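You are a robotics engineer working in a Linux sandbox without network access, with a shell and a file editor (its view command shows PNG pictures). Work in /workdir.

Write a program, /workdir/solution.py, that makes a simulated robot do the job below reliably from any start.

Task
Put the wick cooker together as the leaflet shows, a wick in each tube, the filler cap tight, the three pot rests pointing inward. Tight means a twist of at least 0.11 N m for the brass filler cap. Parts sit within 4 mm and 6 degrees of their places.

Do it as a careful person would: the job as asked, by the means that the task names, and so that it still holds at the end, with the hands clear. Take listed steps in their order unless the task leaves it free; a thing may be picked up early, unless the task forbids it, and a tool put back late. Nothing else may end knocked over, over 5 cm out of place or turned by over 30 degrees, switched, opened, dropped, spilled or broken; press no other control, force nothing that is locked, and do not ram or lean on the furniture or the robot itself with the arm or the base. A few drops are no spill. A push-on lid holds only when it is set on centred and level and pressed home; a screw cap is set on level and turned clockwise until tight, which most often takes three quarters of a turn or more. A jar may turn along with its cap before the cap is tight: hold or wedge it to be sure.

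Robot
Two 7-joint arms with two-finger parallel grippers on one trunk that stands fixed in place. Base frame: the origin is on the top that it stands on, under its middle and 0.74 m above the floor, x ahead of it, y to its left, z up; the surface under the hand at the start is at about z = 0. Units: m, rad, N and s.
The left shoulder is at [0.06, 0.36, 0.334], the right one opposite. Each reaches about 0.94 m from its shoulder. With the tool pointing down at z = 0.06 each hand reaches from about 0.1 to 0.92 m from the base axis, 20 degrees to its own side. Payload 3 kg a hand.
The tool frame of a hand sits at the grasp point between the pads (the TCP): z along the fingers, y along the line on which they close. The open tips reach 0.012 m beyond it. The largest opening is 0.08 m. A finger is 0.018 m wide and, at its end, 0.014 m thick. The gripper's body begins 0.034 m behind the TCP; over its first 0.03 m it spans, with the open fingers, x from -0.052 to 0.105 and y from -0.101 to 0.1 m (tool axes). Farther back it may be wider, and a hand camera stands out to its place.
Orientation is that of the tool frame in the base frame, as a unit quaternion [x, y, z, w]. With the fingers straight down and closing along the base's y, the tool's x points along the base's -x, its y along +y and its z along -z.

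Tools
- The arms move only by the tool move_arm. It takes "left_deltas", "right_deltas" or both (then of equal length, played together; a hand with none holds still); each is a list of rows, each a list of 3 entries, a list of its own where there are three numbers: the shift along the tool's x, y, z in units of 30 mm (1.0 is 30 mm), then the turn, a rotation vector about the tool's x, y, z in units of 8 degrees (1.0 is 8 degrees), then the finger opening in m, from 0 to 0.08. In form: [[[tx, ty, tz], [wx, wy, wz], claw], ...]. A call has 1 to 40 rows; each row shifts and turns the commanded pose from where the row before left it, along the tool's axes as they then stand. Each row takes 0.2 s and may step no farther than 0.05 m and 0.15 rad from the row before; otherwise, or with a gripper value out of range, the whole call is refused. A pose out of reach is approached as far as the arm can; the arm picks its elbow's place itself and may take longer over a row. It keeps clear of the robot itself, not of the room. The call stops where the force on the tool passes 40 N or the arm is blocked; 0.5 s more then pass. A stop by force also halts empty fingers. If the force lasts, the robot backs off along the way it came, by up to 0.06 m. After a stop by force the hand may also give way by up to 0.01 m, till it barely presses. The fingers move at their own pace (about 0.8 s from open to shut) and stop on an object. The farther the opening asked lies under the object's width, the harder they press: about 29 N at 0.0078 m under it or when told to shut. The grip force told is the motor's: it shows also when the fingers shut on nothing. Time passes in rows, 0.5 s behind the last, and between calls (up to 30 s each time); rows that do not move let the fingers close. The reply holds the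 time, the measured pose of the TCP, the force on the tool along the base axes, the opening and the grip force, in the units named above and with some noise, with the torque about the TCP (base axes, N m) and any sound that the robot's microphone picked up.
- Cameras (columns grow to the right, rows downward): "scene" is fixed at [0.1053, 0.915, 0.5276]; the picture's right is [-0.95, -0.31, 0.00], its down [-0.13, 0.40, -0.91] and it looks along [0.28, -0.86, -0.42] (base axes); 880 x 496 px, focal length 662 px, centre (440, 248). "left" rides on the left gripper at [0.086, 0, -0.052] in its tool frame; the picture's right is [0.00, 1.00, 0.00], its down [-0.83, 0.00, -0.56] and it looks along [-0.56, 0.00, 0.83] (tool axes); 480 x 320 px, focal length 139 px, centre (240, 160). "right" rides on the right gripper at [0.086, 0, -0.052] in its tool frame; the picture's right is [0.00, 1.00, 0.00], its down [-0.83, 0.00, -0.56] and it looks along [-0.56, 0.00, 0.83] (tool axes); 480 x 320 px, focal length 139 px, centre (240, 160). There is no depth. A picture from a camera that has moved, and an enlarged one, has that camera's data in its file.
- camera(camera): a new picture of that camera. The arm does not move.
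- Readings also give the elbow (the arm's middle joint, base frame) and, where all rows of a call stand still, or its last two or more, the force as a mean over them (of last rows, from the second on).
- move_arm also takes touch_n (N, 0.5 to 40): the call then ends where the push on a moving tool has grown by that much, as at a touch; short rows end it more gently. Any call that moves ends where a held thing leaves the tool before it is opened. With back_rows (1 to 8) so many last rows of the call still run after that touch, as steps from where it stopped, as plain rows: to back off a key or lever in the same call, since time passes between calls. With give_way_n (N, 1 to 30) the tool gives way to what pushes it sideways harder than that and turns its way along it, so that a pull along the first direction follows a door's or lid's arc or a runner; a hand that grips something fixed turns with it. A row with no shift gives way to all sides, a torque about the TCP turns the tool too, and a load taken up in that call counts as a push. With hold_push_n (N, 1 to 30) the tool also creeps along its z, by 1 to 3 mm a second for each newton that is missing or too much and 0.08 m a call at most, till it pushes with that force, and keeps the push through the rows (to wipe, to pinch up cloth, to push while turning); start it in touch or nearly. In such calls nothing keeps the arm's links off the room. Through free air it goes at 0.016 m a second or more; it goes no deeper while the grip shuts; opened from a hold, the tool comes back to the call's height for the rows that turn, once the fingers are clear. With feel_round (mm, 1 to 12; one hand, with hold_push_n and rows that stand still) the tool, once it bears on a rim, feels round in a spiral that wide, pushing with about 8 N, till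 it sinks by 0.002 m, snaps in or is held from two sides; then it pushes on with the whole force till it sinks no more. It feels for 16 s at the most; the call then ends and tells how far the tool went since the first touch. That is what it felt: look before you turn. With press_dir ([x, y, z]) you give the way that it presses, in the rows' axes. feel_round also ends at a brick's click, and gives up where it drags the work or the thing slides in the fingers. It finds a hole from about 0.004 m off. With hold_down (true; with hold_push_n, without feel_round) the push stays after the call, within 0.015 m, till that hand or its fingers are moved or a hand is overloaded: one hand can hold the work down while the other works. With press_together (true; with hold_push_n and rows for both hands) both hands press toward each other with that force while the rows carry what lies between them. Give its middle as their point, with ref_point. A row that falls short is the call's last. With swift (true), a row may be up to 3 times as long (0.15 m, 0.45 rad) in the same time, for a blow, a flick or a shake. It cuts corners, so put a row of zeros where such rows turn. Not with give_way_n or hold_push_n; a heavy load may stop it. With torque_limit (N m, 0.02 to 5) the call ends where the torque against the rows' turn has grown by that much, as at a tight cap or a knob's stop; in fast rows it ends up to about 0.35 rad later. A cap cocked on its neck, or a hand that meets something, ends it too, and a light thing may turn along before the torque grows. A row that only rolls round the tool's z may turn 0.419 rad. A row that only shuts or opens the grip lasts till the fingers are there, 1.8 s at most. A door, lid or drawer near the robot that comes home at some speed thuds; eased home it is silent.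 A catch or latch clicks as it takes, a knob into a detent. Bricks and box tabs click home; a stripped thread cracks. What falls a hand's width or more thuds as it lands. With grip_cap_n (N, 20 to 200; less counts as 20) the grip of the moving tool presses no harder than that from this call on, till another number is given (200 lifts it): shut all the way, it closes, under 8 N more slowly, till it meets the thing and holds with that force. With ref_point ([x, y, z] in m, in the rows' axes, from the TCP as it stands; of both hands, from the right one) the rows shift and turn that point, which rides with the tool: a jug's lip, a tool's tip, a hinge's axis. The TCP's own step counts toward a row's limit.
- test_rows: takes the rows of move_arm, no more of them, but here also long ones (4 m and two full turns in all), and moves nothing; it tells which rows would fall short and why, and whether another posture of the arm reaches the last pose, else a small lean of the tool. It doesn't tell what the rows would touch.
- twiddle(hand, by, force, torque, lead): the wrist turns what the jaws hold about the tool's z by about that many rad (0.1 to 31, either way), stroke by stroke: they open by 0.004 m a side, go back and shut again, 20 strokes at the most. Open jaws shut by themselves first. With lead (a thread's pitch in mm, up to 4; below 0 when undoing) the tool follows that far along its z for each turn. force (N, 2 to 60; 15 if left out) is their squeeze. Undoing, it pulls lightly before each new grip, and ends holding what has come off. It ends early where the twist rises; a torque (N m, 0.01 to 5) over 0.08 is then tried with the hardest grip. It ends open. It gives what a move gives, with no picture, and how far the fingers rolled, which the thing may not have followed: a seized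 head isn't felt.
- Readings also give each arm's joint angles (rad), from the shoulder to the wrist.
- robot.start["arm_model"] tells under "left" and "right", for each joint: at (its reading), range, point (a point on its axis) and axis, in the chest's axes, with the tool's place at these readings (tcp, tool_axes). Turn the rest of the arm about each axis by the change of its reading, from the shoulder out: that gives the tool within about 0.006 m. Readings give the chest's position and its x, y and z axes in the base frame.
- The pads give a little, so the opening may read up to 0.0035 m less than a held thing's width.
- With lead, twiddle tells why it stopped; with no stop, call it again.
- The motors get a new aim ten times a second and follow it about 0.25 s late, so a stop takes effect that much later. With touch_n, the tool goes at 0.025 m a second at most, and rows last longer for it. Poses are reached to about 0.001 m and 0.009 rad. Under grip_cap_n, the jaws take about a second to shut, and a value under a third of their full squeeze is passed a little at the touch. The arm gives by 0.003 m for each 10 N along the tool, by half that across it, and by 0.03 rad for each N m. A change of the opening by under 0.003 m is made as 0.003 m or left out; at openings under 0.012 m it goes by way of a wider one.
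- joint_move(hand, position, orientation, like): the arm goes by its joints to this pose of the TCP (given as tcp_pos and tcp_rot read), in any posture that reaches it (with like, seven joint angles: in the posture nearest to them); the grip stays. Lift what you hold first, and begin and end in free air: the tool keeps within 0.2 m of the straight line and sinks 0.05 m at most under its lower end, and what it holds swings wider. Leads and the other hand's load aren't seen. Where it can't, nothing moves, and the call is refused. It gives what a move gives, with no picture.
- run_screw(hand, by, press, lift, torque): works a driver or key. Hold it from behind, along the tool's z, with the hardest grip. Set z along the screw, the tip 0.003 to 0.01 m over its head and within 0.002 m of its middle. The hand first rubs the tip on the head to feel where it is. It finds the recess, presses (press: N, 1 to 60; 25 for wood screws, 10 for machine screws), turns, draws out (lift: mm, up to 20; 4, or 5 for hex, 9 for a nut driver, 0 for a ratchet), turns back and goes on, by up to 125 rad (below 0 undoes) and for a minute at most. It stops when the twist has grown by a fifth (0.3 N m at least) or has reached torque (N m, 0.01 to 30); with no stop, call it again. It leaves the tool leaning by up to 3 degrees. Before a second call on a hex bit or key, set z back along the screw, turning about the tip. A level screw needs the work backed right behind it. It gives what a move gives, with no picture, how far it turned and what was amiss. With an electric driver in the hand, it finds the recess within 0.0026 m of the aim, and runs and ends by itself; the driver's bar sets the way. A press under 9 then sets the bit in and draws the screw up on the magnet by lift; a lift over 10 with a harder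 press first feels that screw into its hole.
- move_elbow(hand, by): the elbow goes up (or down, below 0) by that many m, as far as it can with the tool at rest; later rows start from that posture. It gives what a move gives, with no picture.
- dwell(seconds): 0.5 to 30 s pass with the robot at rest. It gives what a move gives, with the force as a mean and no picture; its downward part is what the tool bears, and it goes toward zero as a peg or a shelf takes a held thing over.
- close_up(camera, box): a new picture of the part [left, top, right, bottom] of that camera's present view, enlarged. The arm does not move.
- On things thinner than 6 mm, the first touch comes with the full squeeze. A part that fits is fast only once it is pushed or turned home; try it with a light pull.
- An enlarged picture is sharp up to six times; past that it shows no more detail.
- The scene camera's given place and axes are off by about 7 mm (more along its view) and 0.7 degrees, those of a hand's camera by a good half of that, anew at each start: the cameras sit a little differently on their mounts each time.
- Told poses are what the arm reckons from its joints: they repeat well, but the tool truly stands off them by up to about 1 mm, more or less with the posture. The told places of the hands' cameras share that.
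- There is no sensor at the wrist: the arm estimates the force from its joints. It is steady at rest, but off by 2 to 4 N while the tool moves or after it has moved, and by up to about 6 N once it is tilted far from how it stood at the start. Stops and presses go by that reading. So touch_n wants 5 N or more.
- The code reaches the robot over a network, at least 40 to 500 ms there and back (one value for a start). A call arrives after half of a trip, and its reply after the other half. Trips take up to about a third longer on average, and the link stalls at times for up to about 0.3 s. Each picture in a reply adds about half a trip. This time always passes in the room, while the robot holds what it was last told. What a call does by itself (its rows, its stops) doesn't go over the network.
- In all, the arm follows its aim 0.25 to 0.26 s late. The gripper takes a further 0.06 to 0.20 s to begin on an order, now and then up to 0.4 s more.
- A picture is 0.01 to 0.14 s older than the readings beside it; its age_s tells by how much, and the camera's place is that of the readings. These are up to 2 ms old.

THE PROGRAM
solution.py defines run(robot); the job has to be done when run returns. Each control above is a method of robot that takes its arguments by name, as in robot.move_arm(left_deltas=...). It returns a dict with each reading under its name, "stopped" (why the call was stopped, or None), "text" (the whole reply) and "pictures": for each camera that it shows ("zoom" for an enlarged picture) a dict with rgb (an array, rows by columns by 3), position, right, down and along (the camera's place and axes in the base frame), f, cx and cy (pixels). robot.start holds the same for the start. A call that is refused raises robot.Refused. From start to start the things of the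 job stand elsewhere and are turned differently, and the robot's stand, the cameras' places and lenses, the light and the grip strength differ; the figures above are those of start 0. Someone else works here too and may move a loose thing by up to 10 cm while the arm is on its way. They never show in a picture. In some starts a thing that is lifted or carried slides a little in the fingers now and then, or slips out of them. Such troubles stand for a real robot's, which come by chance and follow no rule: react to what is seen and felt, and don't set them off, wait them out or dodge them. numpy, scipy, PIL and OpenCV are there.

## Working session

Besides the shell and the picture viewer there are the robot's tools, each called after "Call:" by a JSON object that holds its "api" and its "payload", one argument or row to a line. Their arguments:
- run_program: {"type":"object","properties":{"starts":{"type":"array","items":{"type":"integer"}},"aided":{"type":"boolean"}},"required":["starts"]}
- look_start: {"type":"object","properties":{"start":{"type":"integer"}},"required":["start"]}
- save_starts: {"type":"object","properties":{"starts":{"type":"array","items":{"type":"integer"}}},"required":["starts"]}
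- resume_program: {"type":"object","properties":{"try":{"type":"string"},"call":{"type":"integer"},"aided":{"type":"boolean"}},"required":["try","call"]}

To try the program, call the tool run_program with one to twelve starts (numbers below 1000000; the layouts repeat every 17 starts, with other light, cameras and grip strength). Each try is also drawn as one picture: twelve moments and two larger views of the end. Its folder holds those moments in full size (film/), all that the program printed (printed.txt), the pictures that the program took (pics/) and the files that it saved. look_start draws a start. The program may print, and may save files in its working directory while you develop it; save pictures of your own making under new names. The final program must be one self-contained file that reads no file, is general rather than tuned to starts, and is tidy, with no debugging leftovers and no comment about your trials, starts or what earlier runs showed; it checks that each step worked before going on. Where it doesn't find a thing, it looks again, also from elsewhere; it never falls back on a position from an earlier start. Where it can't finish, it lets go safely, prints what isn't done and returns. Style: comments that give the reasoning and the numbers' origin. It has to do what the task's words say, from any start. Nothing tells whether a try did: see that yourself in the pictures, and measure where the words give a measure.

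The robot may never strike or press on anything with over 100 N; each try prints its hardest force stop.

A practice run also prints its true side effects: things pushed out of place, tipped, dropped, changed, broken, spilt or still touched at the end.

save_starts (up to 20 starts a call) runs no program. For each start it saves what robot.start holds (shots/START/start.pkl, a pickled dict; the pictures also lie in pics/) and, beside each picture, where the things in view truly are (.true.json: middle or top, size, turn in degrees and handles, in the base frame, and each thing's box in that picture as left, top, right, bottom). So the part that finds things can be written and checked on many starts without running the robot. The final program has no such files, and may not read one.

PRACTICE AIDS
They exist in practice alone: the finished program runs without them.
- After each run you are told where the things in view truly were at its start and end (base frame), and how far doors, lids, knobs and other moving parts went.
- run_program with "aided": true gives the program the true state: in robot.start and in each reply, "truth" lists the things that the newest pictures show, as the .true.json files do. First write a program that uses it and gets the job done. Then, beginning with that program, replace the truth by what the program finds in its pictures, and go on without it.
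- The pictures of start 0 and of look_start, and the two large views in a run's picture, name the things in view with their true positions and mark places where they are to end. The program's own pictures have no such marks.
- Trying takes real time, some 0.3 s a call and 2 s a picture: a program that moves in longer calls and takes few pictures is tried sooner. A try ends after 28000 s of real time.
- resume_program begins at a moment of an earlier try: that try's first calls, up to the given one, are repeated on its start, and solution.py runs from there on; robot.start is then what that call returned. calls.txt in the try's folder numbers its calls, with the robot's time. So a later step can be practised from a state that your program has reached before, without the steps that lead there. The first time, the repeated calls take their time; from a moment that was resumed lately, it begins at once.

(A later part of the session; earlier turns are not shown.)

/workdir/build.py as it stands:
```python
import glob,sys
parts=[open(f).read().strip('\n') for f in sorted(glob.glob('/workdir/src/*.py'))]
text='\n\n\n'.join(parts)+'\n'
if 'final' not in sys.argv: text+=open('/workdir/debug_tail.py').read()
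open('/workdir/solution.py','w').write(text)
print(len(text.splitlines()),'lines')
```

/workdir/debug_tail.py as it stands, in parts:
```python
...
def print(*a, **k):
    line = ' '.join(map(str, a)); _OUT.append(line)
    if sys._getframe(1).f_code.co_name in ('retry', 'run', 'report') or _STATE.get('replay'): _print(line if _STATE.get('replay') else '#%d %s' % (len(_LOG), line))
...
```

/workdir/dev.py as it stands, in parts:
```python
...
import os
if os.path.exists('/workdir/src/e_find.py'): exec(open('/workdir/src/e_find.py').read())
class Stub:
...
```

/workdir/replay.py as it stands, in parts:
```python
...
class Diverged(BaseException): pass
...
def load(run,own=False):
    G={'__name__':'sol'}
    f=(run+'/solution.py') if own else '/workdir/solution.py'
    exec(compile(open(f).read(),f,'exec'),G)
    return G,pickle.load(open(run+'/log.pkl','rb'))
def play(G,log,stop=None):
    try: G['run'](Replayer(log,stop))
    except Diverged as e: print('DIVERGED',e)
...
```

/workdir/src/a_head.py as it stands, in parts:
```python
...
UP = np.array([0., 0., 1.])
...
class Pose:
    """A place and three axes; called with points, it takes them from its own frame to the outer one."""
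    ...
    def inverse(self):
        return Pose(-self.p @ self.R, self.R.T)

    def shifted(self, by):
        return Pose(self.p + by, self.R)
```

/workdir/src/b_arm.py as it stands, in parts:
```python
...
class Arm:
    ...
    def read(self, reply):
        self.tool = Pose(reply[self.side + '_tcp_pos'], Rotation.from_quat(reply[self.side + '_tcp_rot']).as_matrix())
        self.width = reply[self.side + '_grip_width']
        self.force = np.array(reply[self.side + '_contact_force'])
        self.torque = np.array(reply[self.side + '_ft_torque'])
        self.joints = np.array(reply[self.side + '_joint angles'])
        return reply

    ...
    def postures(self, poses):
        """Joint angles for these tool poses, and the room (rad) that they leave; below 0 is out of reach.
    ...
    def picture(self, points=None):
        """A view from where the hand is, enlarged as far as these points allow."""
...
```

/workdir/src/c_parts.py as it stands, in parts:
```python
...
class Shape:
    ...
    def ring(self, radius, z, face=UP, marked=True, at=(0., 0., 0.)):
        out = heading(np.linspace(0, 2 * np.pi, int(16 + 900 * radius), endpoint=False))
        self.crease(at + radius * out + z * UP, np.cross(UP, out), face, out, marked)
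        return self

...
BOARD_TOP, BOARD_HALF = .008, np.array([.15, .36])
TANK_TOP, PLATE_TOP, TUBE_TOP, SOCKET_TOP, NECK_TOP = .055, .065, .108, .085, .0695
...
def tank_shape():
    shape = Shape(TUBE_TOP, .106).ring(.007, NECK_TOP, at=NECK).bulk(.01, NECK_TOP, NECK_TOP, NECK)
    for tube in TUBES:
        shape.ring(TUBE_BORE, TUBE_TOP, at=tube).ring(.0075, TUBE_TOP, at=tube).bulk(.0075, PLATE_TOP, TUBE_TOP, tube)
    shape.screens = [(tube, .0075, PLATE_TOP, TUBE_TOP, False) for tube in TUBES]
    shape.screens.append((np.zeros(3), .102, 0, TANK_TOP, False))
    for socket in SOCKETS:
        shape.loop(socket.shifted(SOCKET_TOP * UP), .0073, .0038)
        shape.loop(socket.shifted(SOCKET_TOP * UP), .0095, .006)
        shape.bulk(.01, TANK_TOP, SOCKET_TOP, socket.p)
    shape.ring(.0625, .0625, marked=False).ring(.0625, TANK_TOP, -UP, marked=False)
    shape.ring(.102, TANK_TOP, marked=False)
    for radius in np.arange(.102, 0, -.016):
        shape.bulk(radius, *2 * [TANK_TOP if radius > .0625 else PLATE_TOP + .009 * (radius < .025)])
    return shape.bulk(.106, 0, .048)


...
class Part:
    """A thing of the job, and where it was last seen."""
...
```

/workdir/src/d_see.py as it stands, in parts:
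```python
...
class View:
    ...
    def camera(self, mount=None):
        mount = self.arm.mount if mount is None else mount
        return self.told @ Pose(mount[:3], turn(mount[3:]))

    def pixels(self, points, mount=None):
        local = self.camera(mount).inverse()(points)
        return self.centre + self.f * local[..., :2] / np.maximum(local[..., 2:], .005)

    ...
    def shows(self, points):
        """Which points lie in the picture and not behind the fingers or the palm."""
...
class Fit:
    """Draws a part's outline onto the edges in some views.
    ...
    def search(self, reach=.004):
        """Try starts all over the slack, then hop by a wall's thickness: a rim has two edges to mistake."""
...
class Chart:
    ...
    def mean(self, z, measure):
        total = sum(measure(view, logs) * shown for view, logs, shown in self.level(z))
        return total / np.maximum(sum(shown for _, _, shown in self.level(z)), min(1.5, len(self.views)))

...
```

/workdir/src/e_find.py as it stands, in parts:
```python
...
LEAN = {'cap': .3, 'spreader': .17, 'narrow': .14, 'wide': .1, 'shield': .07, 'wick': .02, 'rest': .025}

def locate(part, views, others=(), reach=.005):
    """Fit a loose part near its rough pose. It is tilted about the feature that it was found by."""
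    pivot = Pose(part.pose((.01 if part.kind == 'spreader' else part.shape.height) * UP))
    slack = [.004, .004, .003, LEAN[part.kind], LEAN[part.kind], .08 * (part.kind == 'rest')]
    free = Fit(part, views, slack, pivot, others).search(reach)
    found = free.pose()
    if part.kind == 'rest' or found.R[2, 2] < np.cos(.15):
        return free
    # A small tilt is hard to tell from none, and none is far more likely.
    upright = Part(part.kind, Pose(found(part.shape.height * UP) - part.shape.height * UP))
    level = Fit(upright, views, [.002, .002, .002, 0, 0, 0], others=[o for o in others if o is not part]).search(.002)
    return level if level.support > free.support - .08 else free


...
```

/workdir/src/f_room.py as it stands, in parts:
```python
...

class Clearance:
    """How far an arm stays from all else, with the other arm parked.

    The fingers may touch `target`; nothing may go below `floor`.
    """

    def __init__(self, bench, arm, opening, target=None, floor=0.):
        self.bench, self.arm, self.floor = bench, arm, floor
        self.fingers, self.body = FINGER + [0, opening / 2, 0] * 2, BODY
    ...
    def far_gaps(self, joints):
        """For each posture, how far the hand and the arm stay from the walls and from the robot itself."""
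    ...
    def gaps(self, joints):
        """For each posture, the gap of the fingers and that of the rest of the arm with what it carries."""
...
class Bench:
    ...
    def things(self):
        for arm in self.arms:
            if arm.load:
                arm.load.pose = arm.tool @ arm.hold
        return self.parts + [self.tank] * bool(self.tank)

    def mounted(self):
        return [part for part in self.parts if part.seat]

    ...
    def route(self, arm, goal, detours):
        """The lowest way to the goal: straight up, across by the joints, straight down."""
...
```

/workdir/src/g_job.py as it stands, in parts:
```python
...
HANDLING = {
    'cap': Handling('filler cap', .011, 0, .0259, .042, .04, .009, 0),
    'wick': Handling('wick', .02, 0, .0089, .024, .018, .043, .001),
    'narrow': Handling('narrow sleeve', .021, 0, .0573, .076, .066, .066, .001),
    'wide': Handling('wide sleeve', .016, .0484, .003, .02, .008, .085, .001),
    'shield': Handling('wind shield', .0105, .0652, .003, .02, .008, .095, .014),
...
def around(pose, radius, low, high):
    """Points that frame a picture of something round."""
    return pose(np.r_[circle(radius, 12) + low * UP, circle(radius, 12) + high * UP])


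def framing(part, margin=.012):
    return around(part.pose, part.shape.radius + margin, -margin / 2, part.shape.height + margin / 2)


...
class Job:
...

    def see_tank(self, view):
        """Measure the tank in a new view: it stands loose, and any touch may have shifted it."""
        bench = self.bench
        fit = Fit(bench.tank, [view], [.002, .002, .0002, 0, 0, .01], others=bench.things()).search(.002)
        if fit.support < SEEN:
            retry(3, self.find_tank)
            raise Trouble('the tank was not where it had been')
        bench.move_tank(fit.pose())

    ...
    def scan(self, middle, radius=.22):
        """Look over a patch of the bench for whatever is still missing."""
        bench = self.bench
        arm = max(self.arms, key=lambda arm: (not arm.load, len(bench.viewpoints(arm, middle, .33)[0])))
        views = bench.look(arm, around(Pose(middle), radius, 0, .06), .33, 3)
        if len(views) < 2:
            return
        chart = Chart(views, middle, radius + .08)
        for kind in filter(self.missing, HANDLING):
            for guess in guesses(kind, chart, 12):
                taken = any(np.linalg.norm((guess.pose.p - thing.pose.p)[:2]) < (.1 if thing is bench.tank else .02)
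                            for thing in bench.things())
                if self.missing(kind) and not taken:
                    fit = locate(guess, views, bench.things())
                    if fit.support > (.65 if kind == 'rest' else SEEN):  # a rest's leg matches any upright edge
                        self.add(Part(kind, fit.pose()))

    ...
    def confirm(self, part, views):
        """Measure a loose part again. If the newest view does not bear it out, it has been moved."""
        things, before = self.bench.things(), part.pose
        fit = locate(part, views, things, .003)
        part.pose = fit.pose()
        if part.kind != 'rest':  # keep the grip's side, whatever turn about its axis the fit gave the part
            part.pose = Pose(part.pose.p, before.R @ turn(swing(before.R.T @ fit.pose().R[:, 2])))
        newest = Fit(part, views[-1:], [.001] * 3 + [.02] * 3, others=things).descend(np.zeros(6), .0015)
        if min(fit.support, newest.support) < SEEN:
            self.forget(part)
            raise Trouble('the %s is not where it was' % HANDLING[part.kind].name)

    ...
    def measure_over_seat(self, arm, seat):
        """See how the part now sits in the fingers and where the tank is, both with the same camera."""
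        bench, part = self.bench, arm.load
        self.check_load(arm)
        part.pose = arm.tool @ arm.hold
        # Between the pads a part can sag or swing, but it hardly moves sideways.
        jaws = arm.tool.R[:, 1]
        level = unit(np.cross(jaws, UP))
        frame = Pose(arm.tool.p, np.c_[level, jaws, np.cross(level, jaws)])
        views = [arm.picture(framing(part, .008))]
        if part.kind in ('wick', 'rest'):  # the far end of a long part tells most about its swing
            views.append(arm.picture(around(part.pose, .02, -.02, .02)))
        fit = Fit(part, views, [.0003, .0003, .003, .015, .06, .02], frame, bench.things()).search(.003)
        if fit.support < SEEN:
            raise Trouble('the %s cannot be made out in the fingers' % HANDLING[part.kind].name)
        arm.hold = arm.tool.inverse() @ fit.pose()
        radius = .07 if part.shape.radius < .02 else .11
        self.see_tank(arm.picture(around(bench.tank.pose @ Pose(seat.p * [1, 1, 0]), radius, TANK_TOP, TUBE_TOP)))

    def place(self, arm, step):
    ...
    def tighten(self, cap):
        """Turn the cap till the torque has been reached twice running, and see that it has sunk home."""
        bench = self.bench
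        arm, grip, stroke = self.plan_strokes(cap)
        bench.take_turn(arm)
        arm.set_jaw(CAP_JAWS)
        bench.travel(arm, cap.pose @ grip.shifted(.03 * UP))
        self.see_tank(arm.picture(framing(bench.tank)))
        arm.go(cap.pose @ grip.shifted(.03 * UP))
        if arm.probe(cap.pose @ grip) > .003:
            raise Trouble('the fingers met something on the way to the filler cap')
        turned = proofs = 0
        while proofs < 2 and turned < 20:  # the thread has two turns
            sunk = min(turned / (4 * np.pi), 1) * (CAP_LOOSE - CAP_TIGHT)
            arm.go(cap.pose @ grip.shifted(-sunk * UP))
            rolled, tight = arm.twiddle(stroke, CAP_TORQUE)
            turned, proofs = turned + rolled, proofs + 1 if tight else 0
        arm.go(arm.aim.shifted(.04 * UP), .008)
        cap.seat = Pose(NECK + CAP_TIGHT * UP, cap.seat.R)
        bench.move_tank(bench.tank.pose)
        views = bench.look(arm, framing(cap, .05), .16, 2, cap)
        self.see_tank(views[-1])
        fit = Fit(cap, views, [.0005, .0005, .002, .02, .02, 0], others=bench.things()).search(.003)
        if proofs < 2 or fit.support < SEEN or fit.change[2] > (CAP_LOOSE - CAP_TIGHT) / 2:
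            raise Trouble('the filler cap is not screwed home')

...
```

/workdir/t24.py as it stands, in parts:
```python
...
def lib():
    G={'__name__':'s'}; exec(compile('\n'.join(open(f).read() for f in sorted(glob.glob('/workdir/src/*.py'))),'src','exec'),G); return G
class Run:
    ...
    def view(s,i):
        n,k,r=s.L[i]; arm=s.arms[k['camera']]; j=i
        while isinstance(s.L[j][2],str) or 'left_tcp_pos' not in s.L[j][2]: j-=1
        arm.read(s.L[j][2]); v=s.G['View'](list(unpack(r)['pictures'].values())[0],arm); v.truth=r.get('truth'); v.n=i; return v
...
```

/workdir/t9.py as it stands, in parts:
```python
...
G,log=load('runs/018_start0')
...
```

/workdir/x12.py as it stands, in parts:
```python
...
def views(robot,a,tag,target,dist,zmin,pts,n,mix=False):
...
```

View /workdir/v/m.png

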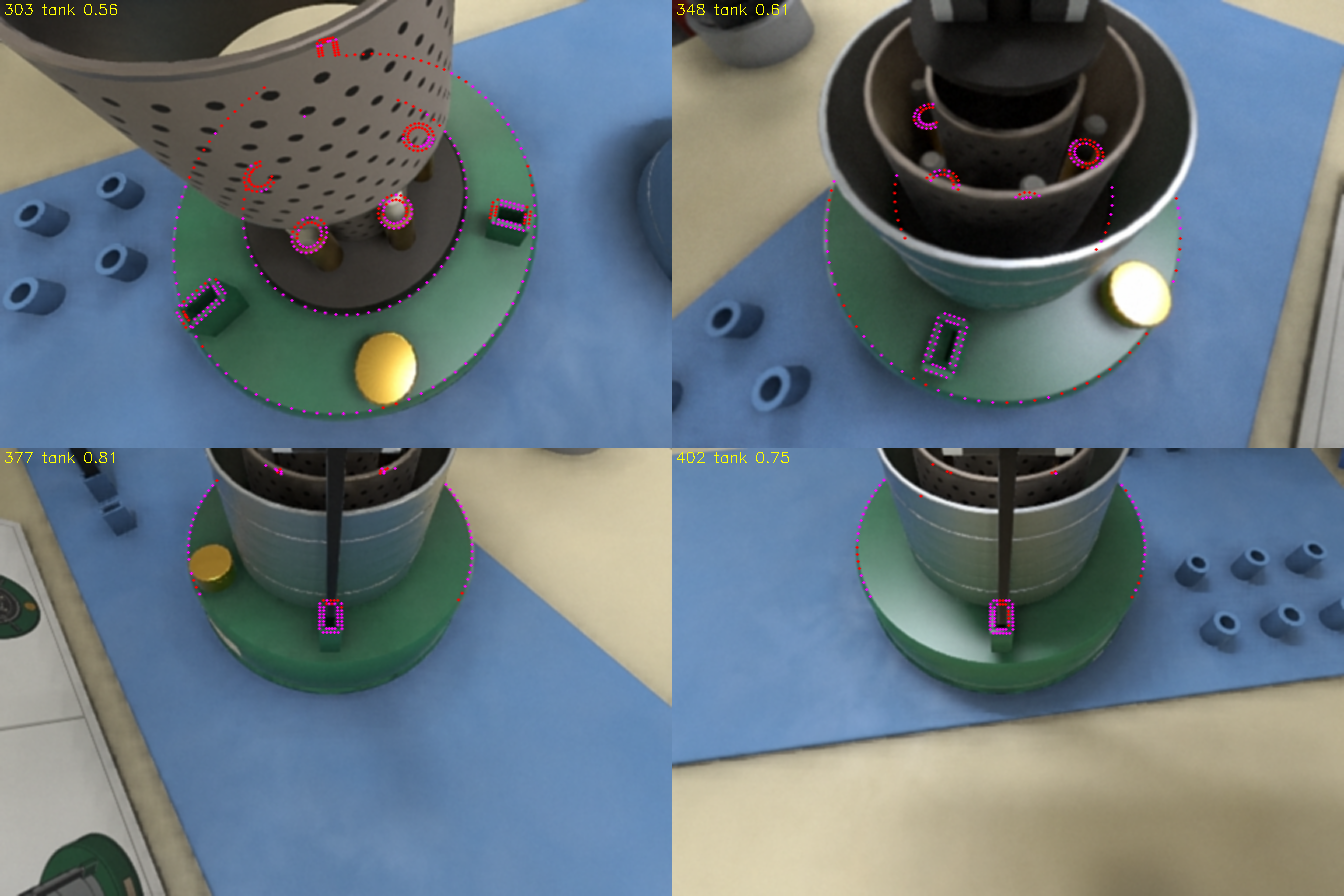

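```bash
cd /workdir && python - <<'EOF'
from t24 import *
np.set_printoptions(precision=4)
G=lib(); Pose,Part,turn,UP=G['Pose'],G['Part'],G['turn'],G['UP']
rs=np.arange(.094,.114,.00025); zs=np.arange(-.003,.062,.00025); maps=[]
for name,T,idx in (('031:1',Pose([.3328,-.0021,.0078]),(377,402,373,398,412,484,447,450,453,522,525,528)),('031:2',Pose([.362,-.032,.0078]),(388,391,449,453,526,530))):
    r=Run(G,name); tot=np.zeros((len(zs),len(rs))); n=0
    for i in range(1,len(r.L)):
        if r.L[i][0] not in('close_up','camera'): continue
        if not (i in idx or 30<i<60): continue
        v=r.view(i); eye=T.inverse()(v.camera().p)
        if np.hypot(*eye[:2])<.14: continue
        a=np.arctan2(eye[1],eye[0])+np.linspace(-1,1,40)*np.arccos(.106/np.hypot(*eye[:2]))*.9
        P=T(rs[None,:,None,None]*G['heading'](a)[None,None]+zs[:,None,None,None]*UP)
        g=np.sqrt((cv2.Sobel(v.logs,-1,1,0)**2+cv2.Sobel(v.logs,-1,0,1)**2).sum(2)); g=g/(g+.4)
        at=v.pixels(P.reshape(-1,40,3)).astype(np.float32); sh=v.shows(P.reshape(-1,40,3))
        if sh.mean()<.8: continue
        tot+=(cv2.remap(g,at,None,cv2.INTER_LINEAR)*sh).mean(1).reshape(tot.shape); n+=1
    print(n); m=tot/n; maps.append(m)
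    for lo,hi in((-.003,.004),(.004,.02),(.02,.045),(.045,.062)):
        k=(zs>=lo)&(zs<hi); j=np.unravel_index(m[k].argmax(),m[k].shape); print(zs[k][j[0]].round(4),rs[j[1]].round(4),m[k].max().round(2))
im=np.hstack(maps)[::-1]; im=cv2.resize((im/im.max()*255).astype(np.uint8),None,fx=2.5,fy=2.5); cv2.imwrite('v/m2.png',im)
EOF
```

```text
7
0.0028 0.1062 0.79
0.004 0.1065 0.79
0.02 0.106 0.72
0.0558 0.1015 0.71
10
0.0038 0.1065 0.73
0.0043 0.1065 0.73
0.02 0.1062 0.66
0.0553 0.1015 0.73
```

View /workdir/v/m2.png

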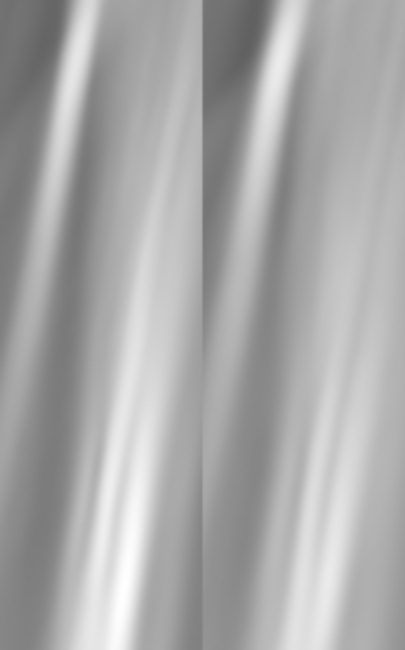

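```bash
cd /workdir && python - <<'EOF'
import pickle
for s in (1,2):
    L=pickle.load(open(f'runs/031_start{s}/log.pkl','rb')); last={}
    for i,(n,k,r) in enumerate(L):
        if isinstance(r,str) or not r.get('truth') or not r.get('pictures'): continue
        for t in r['truth']:
            if any(x in t['name'] for x in('wide','narrow','shield','spreader','tank')) and t['centre'][2]>.06 and t['centre'][2]<.165:
                v=(t['centre'],t['tilt'])
                if last.get(t['name'])!=v: print(s,i,t['name'],v); last[t['name']]=v
EOF
python lg2.py 031:1 324 332 wide | cut -c1-200
```

```text
1 0 green fuel tank ([0.333, -0.002, 0.062], 0)
1 285 narrow burner sleeve ([0.334, -0.002, 0.116], 0)
1 308 narrow burner sleeve ([0.334, -0.003, 0.116], 0)
1 308 wide burner sleeve ([0.333, -0.003, 0.116], 0)
1 332 wind shield ([0.334, -0.002, 0.109], 0)
1 356 flame spreader ([0.335, -0.004, 0.163], 0)
1 424 wide burner sleeve ([0.332, -0.002, 0.116], 0)
1 495 wide burner sleeve ([0.331, -0.002, 0.116], 0)
2 0 green fuel tank ([0.362, -0.032, 0.062], 0)
2 299 narrow burner sleeve ([0.362, -0.032, 0.116], 0)
2 324 wide burner sleeve ([0.361, -0.032, 0.116], 0)
2 348 wide burner sleeve ([0.36, -0.031, 0.116], 0)
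2 348 wind shield ([0.361, -0.031, 0.109], 0)
2 371 narrow burner sleeve ([0.362, -0.031, 0.116], 0)
2 371 flame spreader ([0.361, -0.03, 0.163], 0)
2 408 wide burner sleeve ([0.359, -0.032, 0.116], 0)
2 464 wide burner sleeve ([0.359, -0.033, 0.116], 0)
324 joint l 0 {} [ 0.3714 -0.0538  0.2798] z [-0.002 -0.001 -1.   ] F [2.3, -2.8, -3.7] w 0.0026 
325 move_ l 6 {'touch_n': 10.0} [ 0.3723 -0.054   0.2629] z [-0.002 -0.001 -1.   ] F [0.4, -0.8, -2.3] w 0.0026 
326 close_up [('ner sleeve', [0.333, -0.003, 0.116], 0, 95.0)]
327 close_up [('ner sleeve', [0.333, -0.003, 0.116], 0, 95.0)]
328 move_ l 1 {} [ 0.3721 -0.0533  0.2617] z [-0.008  0.01  -1.   ] F [1.0, -1.6, -2.8] w 0.0026 
329 move_ l 21 {'touch_n': 6.0} [ 0.3723 -0.0541  0.1702] z [-0.008  0.01  -1.   ] F [3.4, -1.2, 1.4] w 0.0026 
330 move_ l 1 {} [ 0.3723 -0.054   0.1703] z [-0.008  0.012 -1.   ] F [2.6, -0.9, -0.8] w 0.0074 
331 move_ l 7 {} [ 0.3721 -0.0542  0.204 ] z [-0.008  0.01  -1.   ] F [1.9, -1.2, -1.5] w 0.0074 
332 close_up [('ner sleeve', [0.333, -0.003, 0.116], 0, 95.0)]
```

View /workdir/v/m.png

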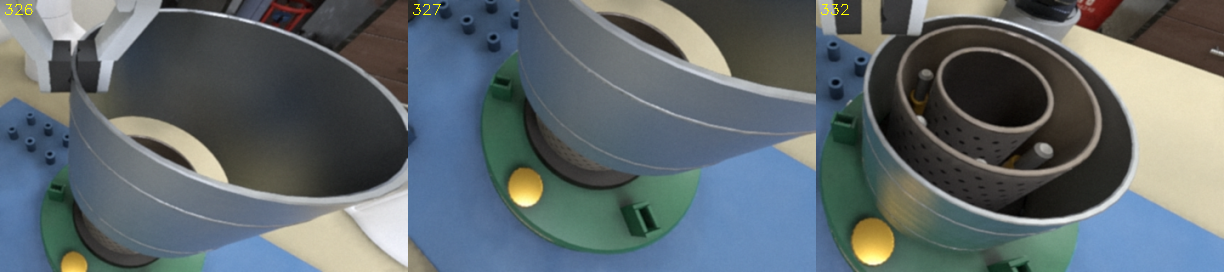

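```bash
cd /workdir && python - <<'EOF'
def sub(f,a,b,n=1):
    s=open(f).read(); assert s.count(a)>=1,(f,a); open(f,'w').write(s.replace(a,b,n))
C='src/c_parts.py'; G='src/g_job.py'; E='src/e_find.py'; F='src/f_room.py'
sub(C,'''    shape.ring(.102, TANK_TOP, marked=False)
''','''    shape.ring(.1018, TANK_TOP).ring(.1065, .004, -UP, marked=False)
''')
sub(G,'''    def see_tank(self, view):
        """Measure the tank in a new view: it stands loose, and any touch may have shifted it."""
        bench = self.bench
        fit = Fit(bench.tank, [view],''','''    def see_tank(self, views):
        """Measure the tank in new views: it stands loose, and any touch may have shifted it."""
        bench = self.bench
        fit = Fit(bench.tank, views,''')
sub(G,'''        radius = .07 if part.shape.radius < .02 else .11
        self.see_tank(arm.picture(around(bench.tank.pose @ Pose(seat.p * [1, 1, 0]), radius, TANK_TOP, TUBE_TOP)))
''','''        views = [arm.picture(framing(bench.tank, .004))]
        if part.kind in ('cap', 'wick', 'rest'):
            views.append(arm.picture(around(bench.tank.pose @ seat, .03, 0, HANDLING[part.kind].entry)))
        self.see_tank(views)
''')
sub(G,"self.see_tank(arm.picture(framing(bench.tank)))","self.see_tank([arm.picture(framing(bench.tank))])")
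sub(G,"self.see_tank(views[-1])","self.see_tank(views)")
sub(E,'''def locate(part, views, others=(), reach=.005):''','''def locate(part, views, others, ground, reach=.005):''')
sub(E,'''    if part.kind == 'rest' or found.R[2, 2] < np.cos(.15):
        return free
    # A small tilt is hard to tell from none, and none is far more likely.
    upright = Part(part.kind, Pose(found(part.shape.height * UP) - part.shape.height * UP))
    level = Fit(upright, views, [.002, .002, .002, 0, 0, 0], others=[o for o in others if o is not part]).search(.002)
''','''    if found.R[2, 2] < np.cos(.15):
        return free
    # A small tilt or rise is hard to tell from none, and none is far more likely. Only a rest leans in its holder.
    R, lean = (found.R, LEAN['rest']) if part.kind == 'rest' else (np.eye(3), 0)
    foot = found(part.shape.height * UP) - part.shape.height * R[:, 2]
    standing = Part(part.kind, Pose(np.r_[foot[:2], ground(foot)], R))
    others = [other for other in others if other is not part]
    level = Fit(standing, views, [.002, .002, .0005, lean, lean, lean], others=others).search(.003)
''')
sub(G,"locate(guess, views, bench.things())","locate(guess, views, bench.things(), bench.ground)")
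sub(G,"locate(part, views, things, .003)","locate(part, views, things, self.bench.ground, .003)")
sub(F,'''    def mounted(self):''','''    def ground(self, point):
        return BOARD_TOP * np.all(np.abs(self.board.inverse()(point)[:2]) < BOARD_HALF)

    def mounted(self):''')
EOF
python build.py
```

```text
1585 lines
```

Call:
{"api": "run_program", "payload": {
  "starts": [3,5,6],
  "aided": true
}}

```text
start 3: the program ran to its end; ended at 687 s after 372 calls; force stops 0; side effects: ws outer is still touched; picture: runs/032_start3/film.png
truly, at the start (base frame, m): green fuel tank middle [0.362, 0.018, 0.062], turned -90.0 degrees; cotton wick middle [0.252, -0.152, 0.041], turned -90.0 degrees; cotton wick middle [0.252, -0.2, 0.041], turned -90.0 degrees; cotton wick middle [0.252, -0.248, 0.041], turned -90.0 degrees; cotton wick middle [0.302, -0.152, 0.041], turned -90.0 degrees; cotton wick middle [0.302, -0.2, 0.041], turned -90.0 degrees; cotton wick middle [0.302, -0.248, 0.041], turned -90.0 degrees; narrow burner sleeve middle [0.204, 0.378, 0.047], turned 148.0 degrees; wide burner sleeve middle [0.144, 0.202, 0.043], turned -3.0 degrees; wind shield middle [0.38, 0.293, 0.054], turned -79.0 degrees; flame spreader middle [0.291, -0.339, 0.021], turned 121.0 degrees; iron pot rest middle [0.438, -0.147, 0.072], turned 0.0 degrees; iron pot rest middle [0.438, -0.197, 0.072], turned 0.0 degrees; iron pot rest middle [0.438, -0.247, 0.072], turned 0.0 degrees; brass filler cap middle [0.459, -0.325, 0.016], turned 38.0 degrees; leaflet middle [0.635, -0.013, 0.133], turned -90.0 degrees
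truly, at the end (base frame, m): green fuel tank middle [0.362, 0.018, 0.062], turned -90.0 degrees; cotton wick middle [0.362, -0.02, 0.106], turned -135.0 degrees; cotton wick middle [0.395, 0.037, 0.106], turned -15.0 degrees; cotton wick middle [0.329, 0.037, 0.106], turned -105.0 degrees; cotton wick middle [0.328, -0.001, 0.106], turned -120.0 degrees; cotton wick middle [0.395, -0.001, 0.106], turned 120.0 degrees; cotton wick middle [0.361, 0.057, 0.106], turned -15.0 degrees; narrow burner sleeve middle [0.361, 0.018, 0.116], turned 177.0 degrees; wide burner sleeve middle [0.315, -0.166, 0.765], turned -8.0 degrees; wind shield middle [0.38, 0.293, 0.054], turned -79.0 degrees; flame spreader middle [0.291, -0.339, 0.021], turned 121.0 degrees; iron pot rest middle [0.438, -0.147, 0.071], turned 0.0 degrees; iron pot rest middle [0.438, -0.197, 0.071], turned 0.0 degrees; iron pot rest middle [0.438, -0.247, 0.071], turned 0.0 degrees; brass filler cap middle [0.275, 0.018, 0.074], turned 141.0 degrees
#263 Trying again: the narrow sleeve is not where it was.
#293 Trying again: the narrow sleeve is not where it was.
#365 Trying again: there is no clear way for the right arm.
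#366 Trying again: there is no clear way for the right arm.
#367 Trying again: there is no clear way for the right arm.
#368 Trying again: there is no clear way for the right arm.
#369 Trying again: there is no clear way for the right arm.
#370 Not done: there is no clear way for the right arm.
#373 calls 373 t 687 cpu 76

start 5: the program ran to its end; ended at 1296 s after 718 calls; force stops 0; side effects: none; picture: runs/032_start5/film.png
truly, at the start (base frame, m): green fuel tank middle [0.353, 0.009, 0.062], turned -22.0 degrees; cotton wick middle [0.252, -0.152, 0.041], turned -90.0 degrees; cotton wick middle [0.252, -0.2, 0.041], turned -90.0 degrees; cotton wick middle [0.252, -0.248, 0.041], turned -90.0 degrees; cotton wick middle [0.302, -0.152, 0.041], turned -90.0 degrees; cotton wick middle [0.302, -0.2, 0.041], turned -90.0 degrees; cotton wick middle [0.302, -0.248, 0.041], turned -90.0 degrees; narrow burner sleeve middle [0.244, 0.348, 0.051], turned 10.0 degrees; wide burner sleeve middle [0.272, 0.213, 0.051], turned -90.0 degrees; wind shield middle [0.443, 0.261, 0.054], turned -177.0 degrees; flame spreader middle [0.3, -0.313, 0.021], turned 144.0 degrees; iron pot rest middle [0.438, -0.147, 0.072], turned 0.0 degrees; iron pot rest middle [0.438, -0.197, 0.072], turned 0.0 degrees; iron pot rest middle [0.438, -0.247, 0.072], turned 0.0 degrees; brass filler cap middle [0.522, -0.31, 0.013], turned 160.0 degrees; leaflet middle [0.629, 0.044, 0.133], turned -89.0 degrees
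truly, at the end (base frame, m): green fuel tank middle [0.354, 0.01, 0.062], turned -21.0 degrees; cotton wick middle [0.389, -0.004, 0.106], turned -126.0 degrees; cotton wick middle [0.348, 0.047, 0.106], turned 144.0 degrees; cotton wick middle [0.275, -0.173, 0.013], turned 168.0 degrees; cotton wick middle [0.36, -0.028, 0.106], turned -111.0 degrees; cotton wick middle [0.384, 0.034, 0.106], turned -171.0 degrees; cotton wick middle [0.319, 0.024, 0.106], turned -126.0 degrees; narrow burner sleeve middle [0.244, 0.348, 0.051], turned 10.0 degrees; wide burner sleeve middle [0.272, 0.213, 0.051], turned -90.0 degrees; wind shield middle [0.443, 0.261, 0.054], turned -177.0 degrees; flame spreader middle [0.3, -0.313, 0.021], turned 144.0 degrees; iron pot rest middle [0.438, -0.147, 0.071], turned 0.0 degrees; iron pot rest middle [0.438, -0.197, 0.071], turned 0.0 degrees; iron pot rest middle [0.438, -0.247, 0.071], turned 0.0 degrees; brass filler cap middle [0.322, -0.071, 0.074], turned -100.0 degrees
#291 Trying again: the left arm stopped (stopped (left hand): the held thing left the tool; the commanded pose is now the measured one).
#292 Trying again: the wick slipped out of the fingers.
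#394 Trying again: no wick was found.
#501 Trying again: no wick was found.
#608 Trying again: no wick was found.
#716 Not done: no wick was found.
#719 calls 719 t 1296 cpu 67

start 6: the program ran to its end; ended at 693 s after 308 calls; force stops 0; side effects: ws outer is still touched; picture: runs/032_start6/film.png
truly, at the start (base frame, m): green fuel tank middle [0.362, 0.018, 0.062], turned -90.0 degrees; cotton wick middle [0.252, -0.152, 0.041], turned -90.0 degrees; cotton wick middle [0.252, -0.2, 0.041], turned -90.0 degrees; cotton wick middle [0.252, -0.248, 0.041], turned -90.0 degrees; cotton wick middle [0.302, -0.152, 0.041], turned -90.0 degrees; cotton wick middle [0.302, -0.2, 0.041], turned -90.0 degrees; cotton wick middle [0.302, -0.248, 0.041], turned -90.0 degrees; narrow burner sleeve middle [0.218, 0.314, 0.051], turned 25.0 degrees; wide burner sleeve middle [0.069, 0.141, 0.043], turned -4.0 degrees; wind shield middle [0.414, 0.319, 0.054], turned 41.0 degrees; flame spreader middle [0.342, -0.304, 0.021], turned -90.0 degrees; iron pot rest middle [0.438, -0.147, 0.072], turned 0.0 degrees; iron pot rest middle [0.438, -0.197, 0.072], turned 0.0 degrees; iron pot rest middle [0.438, -0.247, 0.072], turned 0.0 degrees; brass filler cap middle [0.45, -0.336, 0.016], turned -32.0 degrees; leaflet middle [0.627, 0.013, 0.133], turned -89.0 degrees
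truly, at the end (base frame, m): green fuel tank middle [0.362, 0.018, 0.062], turned -90.0 degrees; cotton wick middle [0.362, -0.02, 0.106], turned -150.0 degrees; cotton wick middle [0.396, 0.037, 0.106], turned -165.0 degrees; cotton wick middle [0.329, 0.038, 0.106], turned -90.0 degrees; cotton wick middle [0.329, -0.001, 0.106], turned -119.0 degrees; cotton wick middle [0.395, -0.001, 0.106], turned 120.0 degrees; cotton wick middle [0.362, 0.056, 0.106], turned 135.0 degrees; narrow burner sleeve middle [0.363, 0.018, 0.116], turned 85.0 degrees; wide burner sleeve middle [0.37, -0.246, 0.766], turned 54.0 degrees; wind shield middle [0.414, 0.319, 0.054], turned 41.0 degrees; flame spreader middle [0.342, -0.304, 0.021], turned -90.0 degrees; iron pot rest middle [0.438, -0.147, 0.071], turned 0.0 degrees; iron pot rest middle [0.438, -0.197, 0.071], turned 0.0 degrees; iron pot rest middle [0.438, -0.247, 0.071], turned 0.0 degrees; brass filler cap middle [0.275, 0.018, 0.074], turned 27.0 degrees
#301 Trying again: there is no clear way for the right arm.
#302 Trying again: there is no clear way for the right arm.
#303 Trying again: there is no clear way for the right arm.
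#304 Trying again: there is no clear way for the right arm.
#305 Trying again: there is no clear way for the right arm.
#306 Not done: there is no clear way for the right arm.
#309 calls 309 t 692 cpu 71
```

```bash
cd /workdir && cat > t25.py <<'EOF'
"""python t25.py RUN:START : replay up to the first failing route and show why"""
from replay import *
import glob
run=glob.glob('runs/'+sys.argv[1].replace(':','_start'))[0]
G,log=load(run,True); G['_print']=lambda l:None
B=G['Bench']; route=B.route; UP=G['UP']
def r2(self,arm,goal,detours):
    try: return route(self,arm,goal,detours)
    except G['Trouble']:
        print('from',arm.aim.p,arm.aim.R[:,2],'to',goal.p,goal.R[:,2],'floor',self.floor)
        cl=G['Clearance'](self,arm,arm.jaw,floor=self.floor); at_goal=arm.postures([goal])[0][0]
        for detour in detours:
            for height in np.arange(.13,.47,.06):
                stops=[p.shifted(max(height-p.p[2],0)*UP) for p in [arm.aim]+detour+[goal]]
                j,room=arm.postures(stops); path=np.vstack([np.linspace(a,b,7) for a,b in zip(j,j[1:])])
                print(len(detour),'%.2f'%height,room.round(2),'rise',(1000*cl.far_gaps(np.linspace(arm.joints,j[0],4))).round(),'desc',(1000*cl.far_gaps(np.linspace(at_goal,j[-1],4))).round(),'gaps',(1000*cl.gaps(path).min(1)).round())
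        raise Diverged('x')
B.route=r2
play(G,log)
EOF
(OMP_NUM_THREADS=1 python t25.py 032:3 > v/o1.txt & OMP_NUM_THREADS=1 python t25.py 032:6 > v/o2.txt; wait); cat v/o1.txt v/o2.txt; awk '/== narrow/{f=1} f' runs/032_start3/debug.txt | cut -c1-170 | head -70
```

```text
from [0.1701 0.161  0.1242] [-0.3526 -0.2041 -0.9132] to [0.4105 0.0197 0.2528] [ 0.0009 -0.4076 -0.9131] floor 0.1
0 0.13 [0.99 1.03] rise [25. 25. 25. 25.] desc [107. 107. 107. 107.] gaps [-90. -74. -55. -34. -42. -28. -18.]
0 0.19 [1.01 1.03] rise [25. 23. 19. 14.] desc [107. 107. 107. 107.] gaps [-30. -23. -14. -27. -25. -20. -18.]
0 0.25 [1.06 1.03] rise [25. 21. 13.  4.] desc [107. 107. 107. 107.] gaps [  4.  19.  15. -10.  -7. -10. -18.]
0 0.31 [1.14 1.1 ] rise [25. 21. 10. -4.] desc [107. 105. 103. 101.] gaps [-4. 12. 29. 45. 48. 43. 33.]
0 0.37 [1.1  1.13] rise [25. 21.  5. -8.] desc [107. 104. 101.  96.] gaps [-8.  8. 25. 42. 60. 78. 96.]
0 0.43 [0.96 1.  ] rise [ 25.  24.   7. -10.] desc [107. 104.  99.  93.] gaps [-10.   6.  22.  39.  57.  74.  93.]
1 0.13 [0.99 0.61 1.03] rise [25. 25. 25. 25.] desc [107. 107. 107. 107.] gaps [-90. -28. -19.  44.  98.  73.  64.  64.  66.  78. 101.  48.  13. -18.]
1 0.19 [1.01 0.61 1.03] rise [25. 23. 19. 14.] desc [107. 107. 107. 107.] gaps [-30.  -4.  15.  68.  92.  71.  64.  64.  66.  78. 101.  48.  13. -18.]
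1 0.25 [1.06 0.61 1.03] rise [25. 21. 13.  4.] desc [107. 107. 107. 107.] gaps [  4.  13.  51. 118.  88.  69.  64.  64.  66.  78. 101.  48.  13. -18.]
1 0.31 [1.14 0.61 1.1 ] rise [25. 21. 10. -4.] desc [107. 105. 103. 101.] gaps [ -4.  36.  77. 113.  85.  68.  64.  64.  65.  76.  96. 116.  60.  33.]
1 0.37 [1.1  0.61 1.13] rise [25. 21.  5. -8.] desc [107. 104. 101.  96.] gaps [ -8.  33.  75. 109.  83.  67.  64.  64.  64.  74.  93. 120. 121.  96.]
1 0.43 [0.96 0.64 1.  ] rise [ 25.  24.   7. -10.] desc [107. 104.  99.  93.] gaps [-10.  32.  74. 108.  82.  67.  64.  64.  64.  73.  92. 119. 118.  93.]
DIVERGED x
from [0.0913 0.1839 0.1286] [-0.5859  0.2629 -0.7665] to [0.3202 0.0412 0.2576] [-0.2647 -0.5904 -0.7625] floor 0.1
0 0.13 [0.46 1.13] rise [-49. -49. -49. -50.] desc [83. 83. 83. 83.] gaps [-107.  -97.  -85.  -68.  -47.  -18.  -25.]
0 0.19 [0.52 1.13] rise [-49. -50. -50. -50.] desc [83. 83. 83. 83.] gaps [-50. -46. -42. -35. -23. -22. -25.]
0 0.25 [0.58 1.13] rise [-49. -53. -43. -20.] desc [83. 83. 83. 83.] gaps [-20.  -2.   0.  -2.   1. -18. -25.]
0 0.31 [0.63 1.06] rise [-49. -59. -29. -24.] desc [83. 86. 86. 84.] gaps [-24. -10.   6.  24.  34.   5.  16.]
0 0.37 [0.68 0.95] rise [-49. -41. -35. -58.] desc [83. 87. 84. 79.] gaps [-58. -59. -21.  18.  37.  58.  76.]
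0 0.43 [0.66 0.8 ] rise [-49. -45. -44. -39.] desc [83. 87. 83. 76.] gaps [-39. -44. -19.  17.  35.  55.  76.]
1 0.13 [0.46 0.61 1.13] rise [-49. -49. -49. -50.] desc [83. 83. 83. 83.] gaps [-107.  -61.   -9.    6.   71.   73.   65.   65.   68.   85.   74.   36.    2.  -25.]
1 0.19 [0.52 0.61 1.13] rise [-49. -50. -50. -50.] desc [83. 83. 83. 83.] gaps [-50. -13.  19.  32.  90.  70.  65.  65.  68.  85.  74.  36.   2. -25.]
1 0.25 [0.58 0.61 1.13] rise [-49. -53. -43. -20.] desc [83. 83. 83. 83.] gaps [-20.  27.  36.  59.  83.  68.  65.  65.  68.  85.  74.  36.   2. -25.]
1 0.31 [0.63 0.61 1.06] rise [-49. -59. -29. -24.] desc [83. 86. 86. 84.] gaps [-24.  22.  59.  87.  78.  66.  65.  65.  67.  82. 111.  69.  43.  16.]
1 0.37 [0.68 0.61 0.95] rise [-49. -41. -35. -58.] desc [83. 87. 84. 79.] gaps [-58.  21.  64.  91.  74.  65.  65.  65.  66.  81. 108. 133. 107.  76.]
1 0.43 [0.66 0.64 0.8 ] rise [-49. -45. -44. -39.] desc [83. 87. 83. 76.] gaps [-39.  24.  65.  87.  72.  64.  65.  65.  66.  81. 108. 131. 104.  76.]
DIVERGED x
== narrow  call 258 t 473 cpu 42
  plan right [0.2013 0.3828 0.0786] lean 36 yaw 180
    fit #262 locate narrow n1 sup 0.68 d [-0.8 0.9 -0.6] [-1.8 -1.  -0. ] tilt 2.1 err [-5.7 3.3 -5.2] true tilt 10
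    fit #262 locate narrow n1 sup 0.57 d [-2.2 -0.2 0.1] [-0. -0. -0.] tilt 0.0 err [-8.7 4.5 -4.7] true tilt 10
    fit #262 confirm narrow n1 sup 0.48 d [-0.0 -0.2 -0.0] [-0.2  0.  -0. ] tilt 4.4 err [-6.5 4.5 -5.3] true tilt 10
Trying again: the narrow sleeve is not where it was.
== narrow  call 263 t 483 cpu 44
  scan [ 0.1991  0.381  -0.    ]
    fit #274 locate narrow n3 sup 0.56 d [-0.9 -0.1 -5.3] [-2.7 -2.2 -0. ] tilt 3.5 err [-4.3 1.9 -2.0] true tilt 10
    fit #274 locate narrow n3 sup 0.48 d [0.1 -0.4 0.2] [-0.  0. -0.] tilt 0.0 err [-5.8 3.4 -4.5] true tilt 10
  scan [ 0.1592  0.4391 -0.    ]
    fit #282 locate narrow n3 sup 0.51 d [-1.0 0.2 -2.6] [ -0.9 -12.4   0. ] tilt 12.4 err [3.3 3.7 1.6] true tilt 10
  found narrow [0.2163 0.3821 0.0074]
  plan right [0.2021 0.3831 0.0894] lean 36 yaw 177
    fit #288 locate narrow n1 sup 0.60 d [-0.6 0.2 0.2] [-0.7 12.  -0. ] tilt 1.6 err [-6.0 3.4 0.9] true tilt 10
    fit #288 locate narrow n1 sup 0.57 d [-2.2 -0.3 0.1] [-0. -0. -0.] tilt 0.0 err [-8.6 4.2 -4.6] true tilt 10
    fit #288 confirm narrow n1 sup 0.60 d [0.0 -0.1 0.0] [-0.3 -0.2  0. ] tilt 0.3 err [-8.5 4.1 -4.6] true tilt 10
  plan right [0.1984 0.3832 0.0786] lean 36 yaw 180
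    fit #292 locate narrow n2 sup 0.48 d [0.7 -0.1 1.9] [ -0.8 -11.5   0. ] tilt 11.5 err [0.6 3.6 -1.9] true tilt 10
    fit #292 confirm narrow n1 sup 0.29 d [-0.1 -0.4 -0.1] [0.1 0.3 0. ] tilt 22.8 err [-7.6 3.7 -4.5] true tilt 10
Trying again: the narrow sleeve is not where it was.
== narrow  call 293 t 540 cpu 53
  scan [0.213 0.382 0.   ]
    fit #307 locate narrow n3 sup 0.56 d [-0.6 0.6 -6.5] [-2.6 -1.6 -0. ] tilt 3.0 err [-4.4 1.7 -3.2] true tilt 10
    fit #307 locate narrow n3 sup 0.50 d [-0.1 -0.2 0.2] [-0. -0. -0.] tilt 0.0 err [-5.6 3.4 -4.6] true tilt 10
  scan [ 0.1592  0.4391 -0.    ]
    fit #315 locate narrow n3 sup 0.53 d [-1.5 0.3 -2.7] [-2.  -2.5  0. ] tilt 3.2 err [-4.4 2.9 0.6] true tilt 10
    fit #315 locate narrow n3 sup 0.46 d [0.8 -0.9 0.2] [ 0.  0. -0.] tilt 0.0 err [-5.4 3.5 -4.6] true tilt 10
  scan [ 0.3592  0.4389 -0.    ]
    fit #323 locate narrow n3 sup 0.88 d [0.6 2.0 -4.5] [-6.1 -7.8  0. ] tilt 9.9 err [-0.4 -0.6 -0.6] true tilt 10
  found narrow [0.2093 0.3739 0.0048]
  plan right [0.2011 0.3824 0.0875] lean 31 yaw 174
    fit #329 locate narrow n1 sup 0.99 d [0.2 0.3 1.0] [0.4 0.3 0. ] tilt 9.4 err [-0.5 -0.1 0.3] true tilt 10
    fit #329 confirm narrow n1 sup 0.99 d [-0.2 0.3 -0.0] [-0.4 -0.2 -0. ] tilt 9.4 err [-0.4 -0.1 0.4] true tilt 10
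  plan right [0.2017 0.382  0.0885] lean 32 yaw 174
    fit #336 locate narrow n2 sup 0.95 d [-0.3 0.6 0.0] [-0.4 -0.3  0. ] tilt 9.4 err [-0.4 -0.1 0.5] true tilt 10
    fit #336 confirm narrow n1 sup 0.87 d [-0.2 0.1 0.1] [ 0.1 -0.3  0. ] tilt 10.1 err [-0.8 0.3 0.5] true tilt 10
    fit #339 locate narrow n3 sup 0.93 d [0.4 -0.6 0.2] [0.4 0.3 0. ] tilt 9.4 err [-0.4 -0.1 0.5] true tilt 10
    fit #339 confirm narrow n1 sup 0.86 d [-0.0 0.4 0.3] [-0.5 -0.3 -0. ] tilt 9.5 err [-0.2 -0.0 0.9] true tilt 10
  picked call 342 w 0.0566
    fit #347 measure_over_seat narrow n1 sup 0.84 d [-0.0 -0.0 1.2] [ 0.2  0.6 -0. ] tilt 0.6 err [0.2 0.5 1.3] true tilt 1
    fit #348 see_tank tank n1 sup 0.79 d [0.5 1.4 -0.0] [0.  0.  0.2] tilt 0.0 err [0.1 0.3 -0.3] true tilt 0
    fit #353 sits_right narrow n1 sup 0.88 d [-0.3 0.0 1.4] [ 0.2 -0.4  0. ] tilt 0.4 err [0.9 0.3 0.3] true tilt 0
== wide  call 354 t 650 cpu 67
  plan right [0.1696 0.1609 0.0832] lean -24 yaw 30
    fit #355 locate wide n1 sup 0.95 d [0.8 0.2 0.8] [0.  0.4 0. ] tilt 0.4 err [0.1 -0.1 0.2] true tilt 0
    fit #355 locate wide n1 sup 0.92 d [-0.3 -0.0 0.8] [ 0.  0. -0.] tilt 0.0 err [0.1 -0.1 0.0] true tilt 0
    fit #355 confirm wide n1 sup 0.95 d [0.0 0.0 0.1] [0.  0.4 0. ] tilt 0.4 err [0.1 -0.1 0.2] true tilt 0
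  plan right [0.1701 0.161  0.0839] lean -24 yaw 30
    fit #359 locate wide n2 sup 0.93 d [0.3 0.0 0.1] [0.  0.3 0. ] tilt 0.3 err [0.2 -0.0 0.2] true tilt 0
    fit #359 locate wide n2 sup 0.90 d [-0.1 0.0 0.9] [0. 0. 0.] tilt 0.0 err [0.3 -0.0 0.1] true tilt 0
    fit #359 confirm wide n1 sup 0.92 d [0.1 0.1 -0.1] [ 0.1 -0.  -0. ] tilt 0.1 err [0.4 0.1 0.0] true tilt 0
    fit #362 locate wide n3 sup 0.91 d [0.1 -0.1 -0.0] [0.  0.3 0. ] tilt 0.3 err [0.2 -0.0 0.1] true tilt 0
    fit #362 locate wide n3 sup 0.90 d [-0.1 0.0 0.8] [0. 0. 0.] tilt 0.0 err [0.2 -0.0 0.1] true tilt 0
    fit #362 confirm wide n1 sup 0.90 d [-0.1 -0.1 -0.1] [ 0.1  0.2 -0. ] tilt 0.2 err [0.1 -0.1 0.0] true tilt 0
  picked call 365 w 0.0029
Trying again: there is no clear way for the right arm.
== wide  call 365 t 674 cpu 74
Trying again: there is no clear way for the right arm.
== wide  call 366 t 675 cpu 74
Trying again: there is no clear way for the right arm.
== wide  call 367 t 676 cpu 75
Trying again: there is no clear way for the right arm.
== wide  call 368 t 677 cpu 75
Trying again: there is no clear way for the right arm.
== wide  call 369 t 678 cpu 75
Not done: there is no clear way for the right arm.
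calls 373 t 687 cpu 76
```

```bash
cd /workdir
python lg2.py 032:5 283 306 zzz | cut -c1-170; grep -c "== wick" runs/032_start5/debug.txt; grep "== " runs/032_start5/debug.txt | head -9; python - <<'EOF'
import pickle
L=pickle.load(open('/workdir/runs/032_start5/log.pkl','rb'))
for i in range(285,293): print(i,L[i][2].get('time_s'))
EOF
```

```text
283 move_ l 1 {} [ 0.2525 -0.2475  0.1008] z [-0.004 -0.001 -1.   ] F [-0.1, -1.0, 1.4] w 0.0238 
284 move_ l 10 {'touch_n': 6.0} [ 0.2526 -0.2477  0.0662] z [ 0.002 -0.003 -1.   ] F [-0.8, 0.1, 2.1] w 0.0238 
285 close_up []
286 move_ l 1 {} [ 0.2527 -0.2476  0.0663] z [ 0.002 -0.003 -1.   ] F [-0.7, 0.1, 2.1] w 0.0086 
287 move_ l 7 {} [ 0.2525 -0.248   0.1061] z [ 0.002 -0.003 -1.   ] F [0.4, 0.7, -0.7] w 0.0086 
288 move_ l 7 {} [ 0.2528 -0.2475  0.1898] z [ 0.003 -0.    -1.   ] F [0.5, 0.2, -0.4] w 0.0086 
289 joint l 0 {} [ 0.2756 -0.2056  0.1976] z [ 0.014  0.009 -1.   ] F [-0.4, 0.8, -0.2] w 0.0 stopped (left hand): the held thing left the tool; the comma
290 joint l 0 {} [ 0.253  -0.2483  0.1902] z [ 0.002 -0.003 -1.   ] F [-0.5, 1.6, 1.5] w 0.0 
291 move_ l 1 {} [ 0.253  -0.2482  0.1905] z [ 0.002 -0.003 -1.   ] F [-0.4, 1.6, 1.6] w 0.0 
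292 joint l 0 {} [ 0.2868 -0.1878  0.2693] z [ 0.001 -0.002 -1.   ] F [-0.1, -1.9, 0.2] w 0.0 
293 close_up []
294 joint l 0 {} [ 0.303  -0.296   0.2693] z [-0.002  0.005 -1.   ] F [-0.3, 1.2, -1.2] w 0.0 
295 close_up []
296 joint l 0 {} [ 0.3217 -0.2469  0.2695] z [-0.002 -0.002 -1.   ] F [-0.5, -2.0, 0.6] w 0.0 
297 close_up []
298 joint l 0 {} [ 0.4454 -0.0631  0.5852] z [-0.001 -0.008 -1.   ] F [-0.6, -0.4, -0.7] w 0.0 
299 joint l 0 {} [0.3229 0.2164 0.8049] z [ 0.004 -0.001 -1.   ] F [0.5, 0.3, 0.5] w 0.0 
300 joint r 0 {} [ 0.4869 -0.1328  0.2227] z [-0.612 -0.351 -0.708] F [-1.1, 2.0, 0.7] w 0.0398 
301 close_up []
302 joint r 0 {} [ 0.4306 -0.2179  0.2831] z [-0.349 -0.152 -0.925] F [0.2, 1.9, 0.4] w 0.0398 
303 joint r 0 {} [ 0.3501 -0.2865  0.2686] z [ 0.004 -0.005 -1.   ] F [1.3, 1.6, 0.8] w 0.0398 
304 close_up []
305 joint r 0 {} [ 0.3324 -0.0414  0.2231] z [-0.003 -0.705 -0.709] F [0.0, 2.0, 1.5] w 0.0398 
306 close_up []
11
== cap  call 100 t 184 cpu 25
== wick  call 166 t 379 cpu 30
== wick  call 189 t 414 cpu 34
== wick  call 210 t 450 cpu 37
== wick  call 232 t 486 cpu 41
== wick  call 255 t 525 cpu 46
== wick  call 277 t 562 cpu 50
== wick  call 291 t 588 cpu 54
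== wick  call 292 t 589 cpu 54
285 None
286 579.7
287 581.8
288 584.2
289 586.3
290 587.9
291 588.8
292 590.4
```

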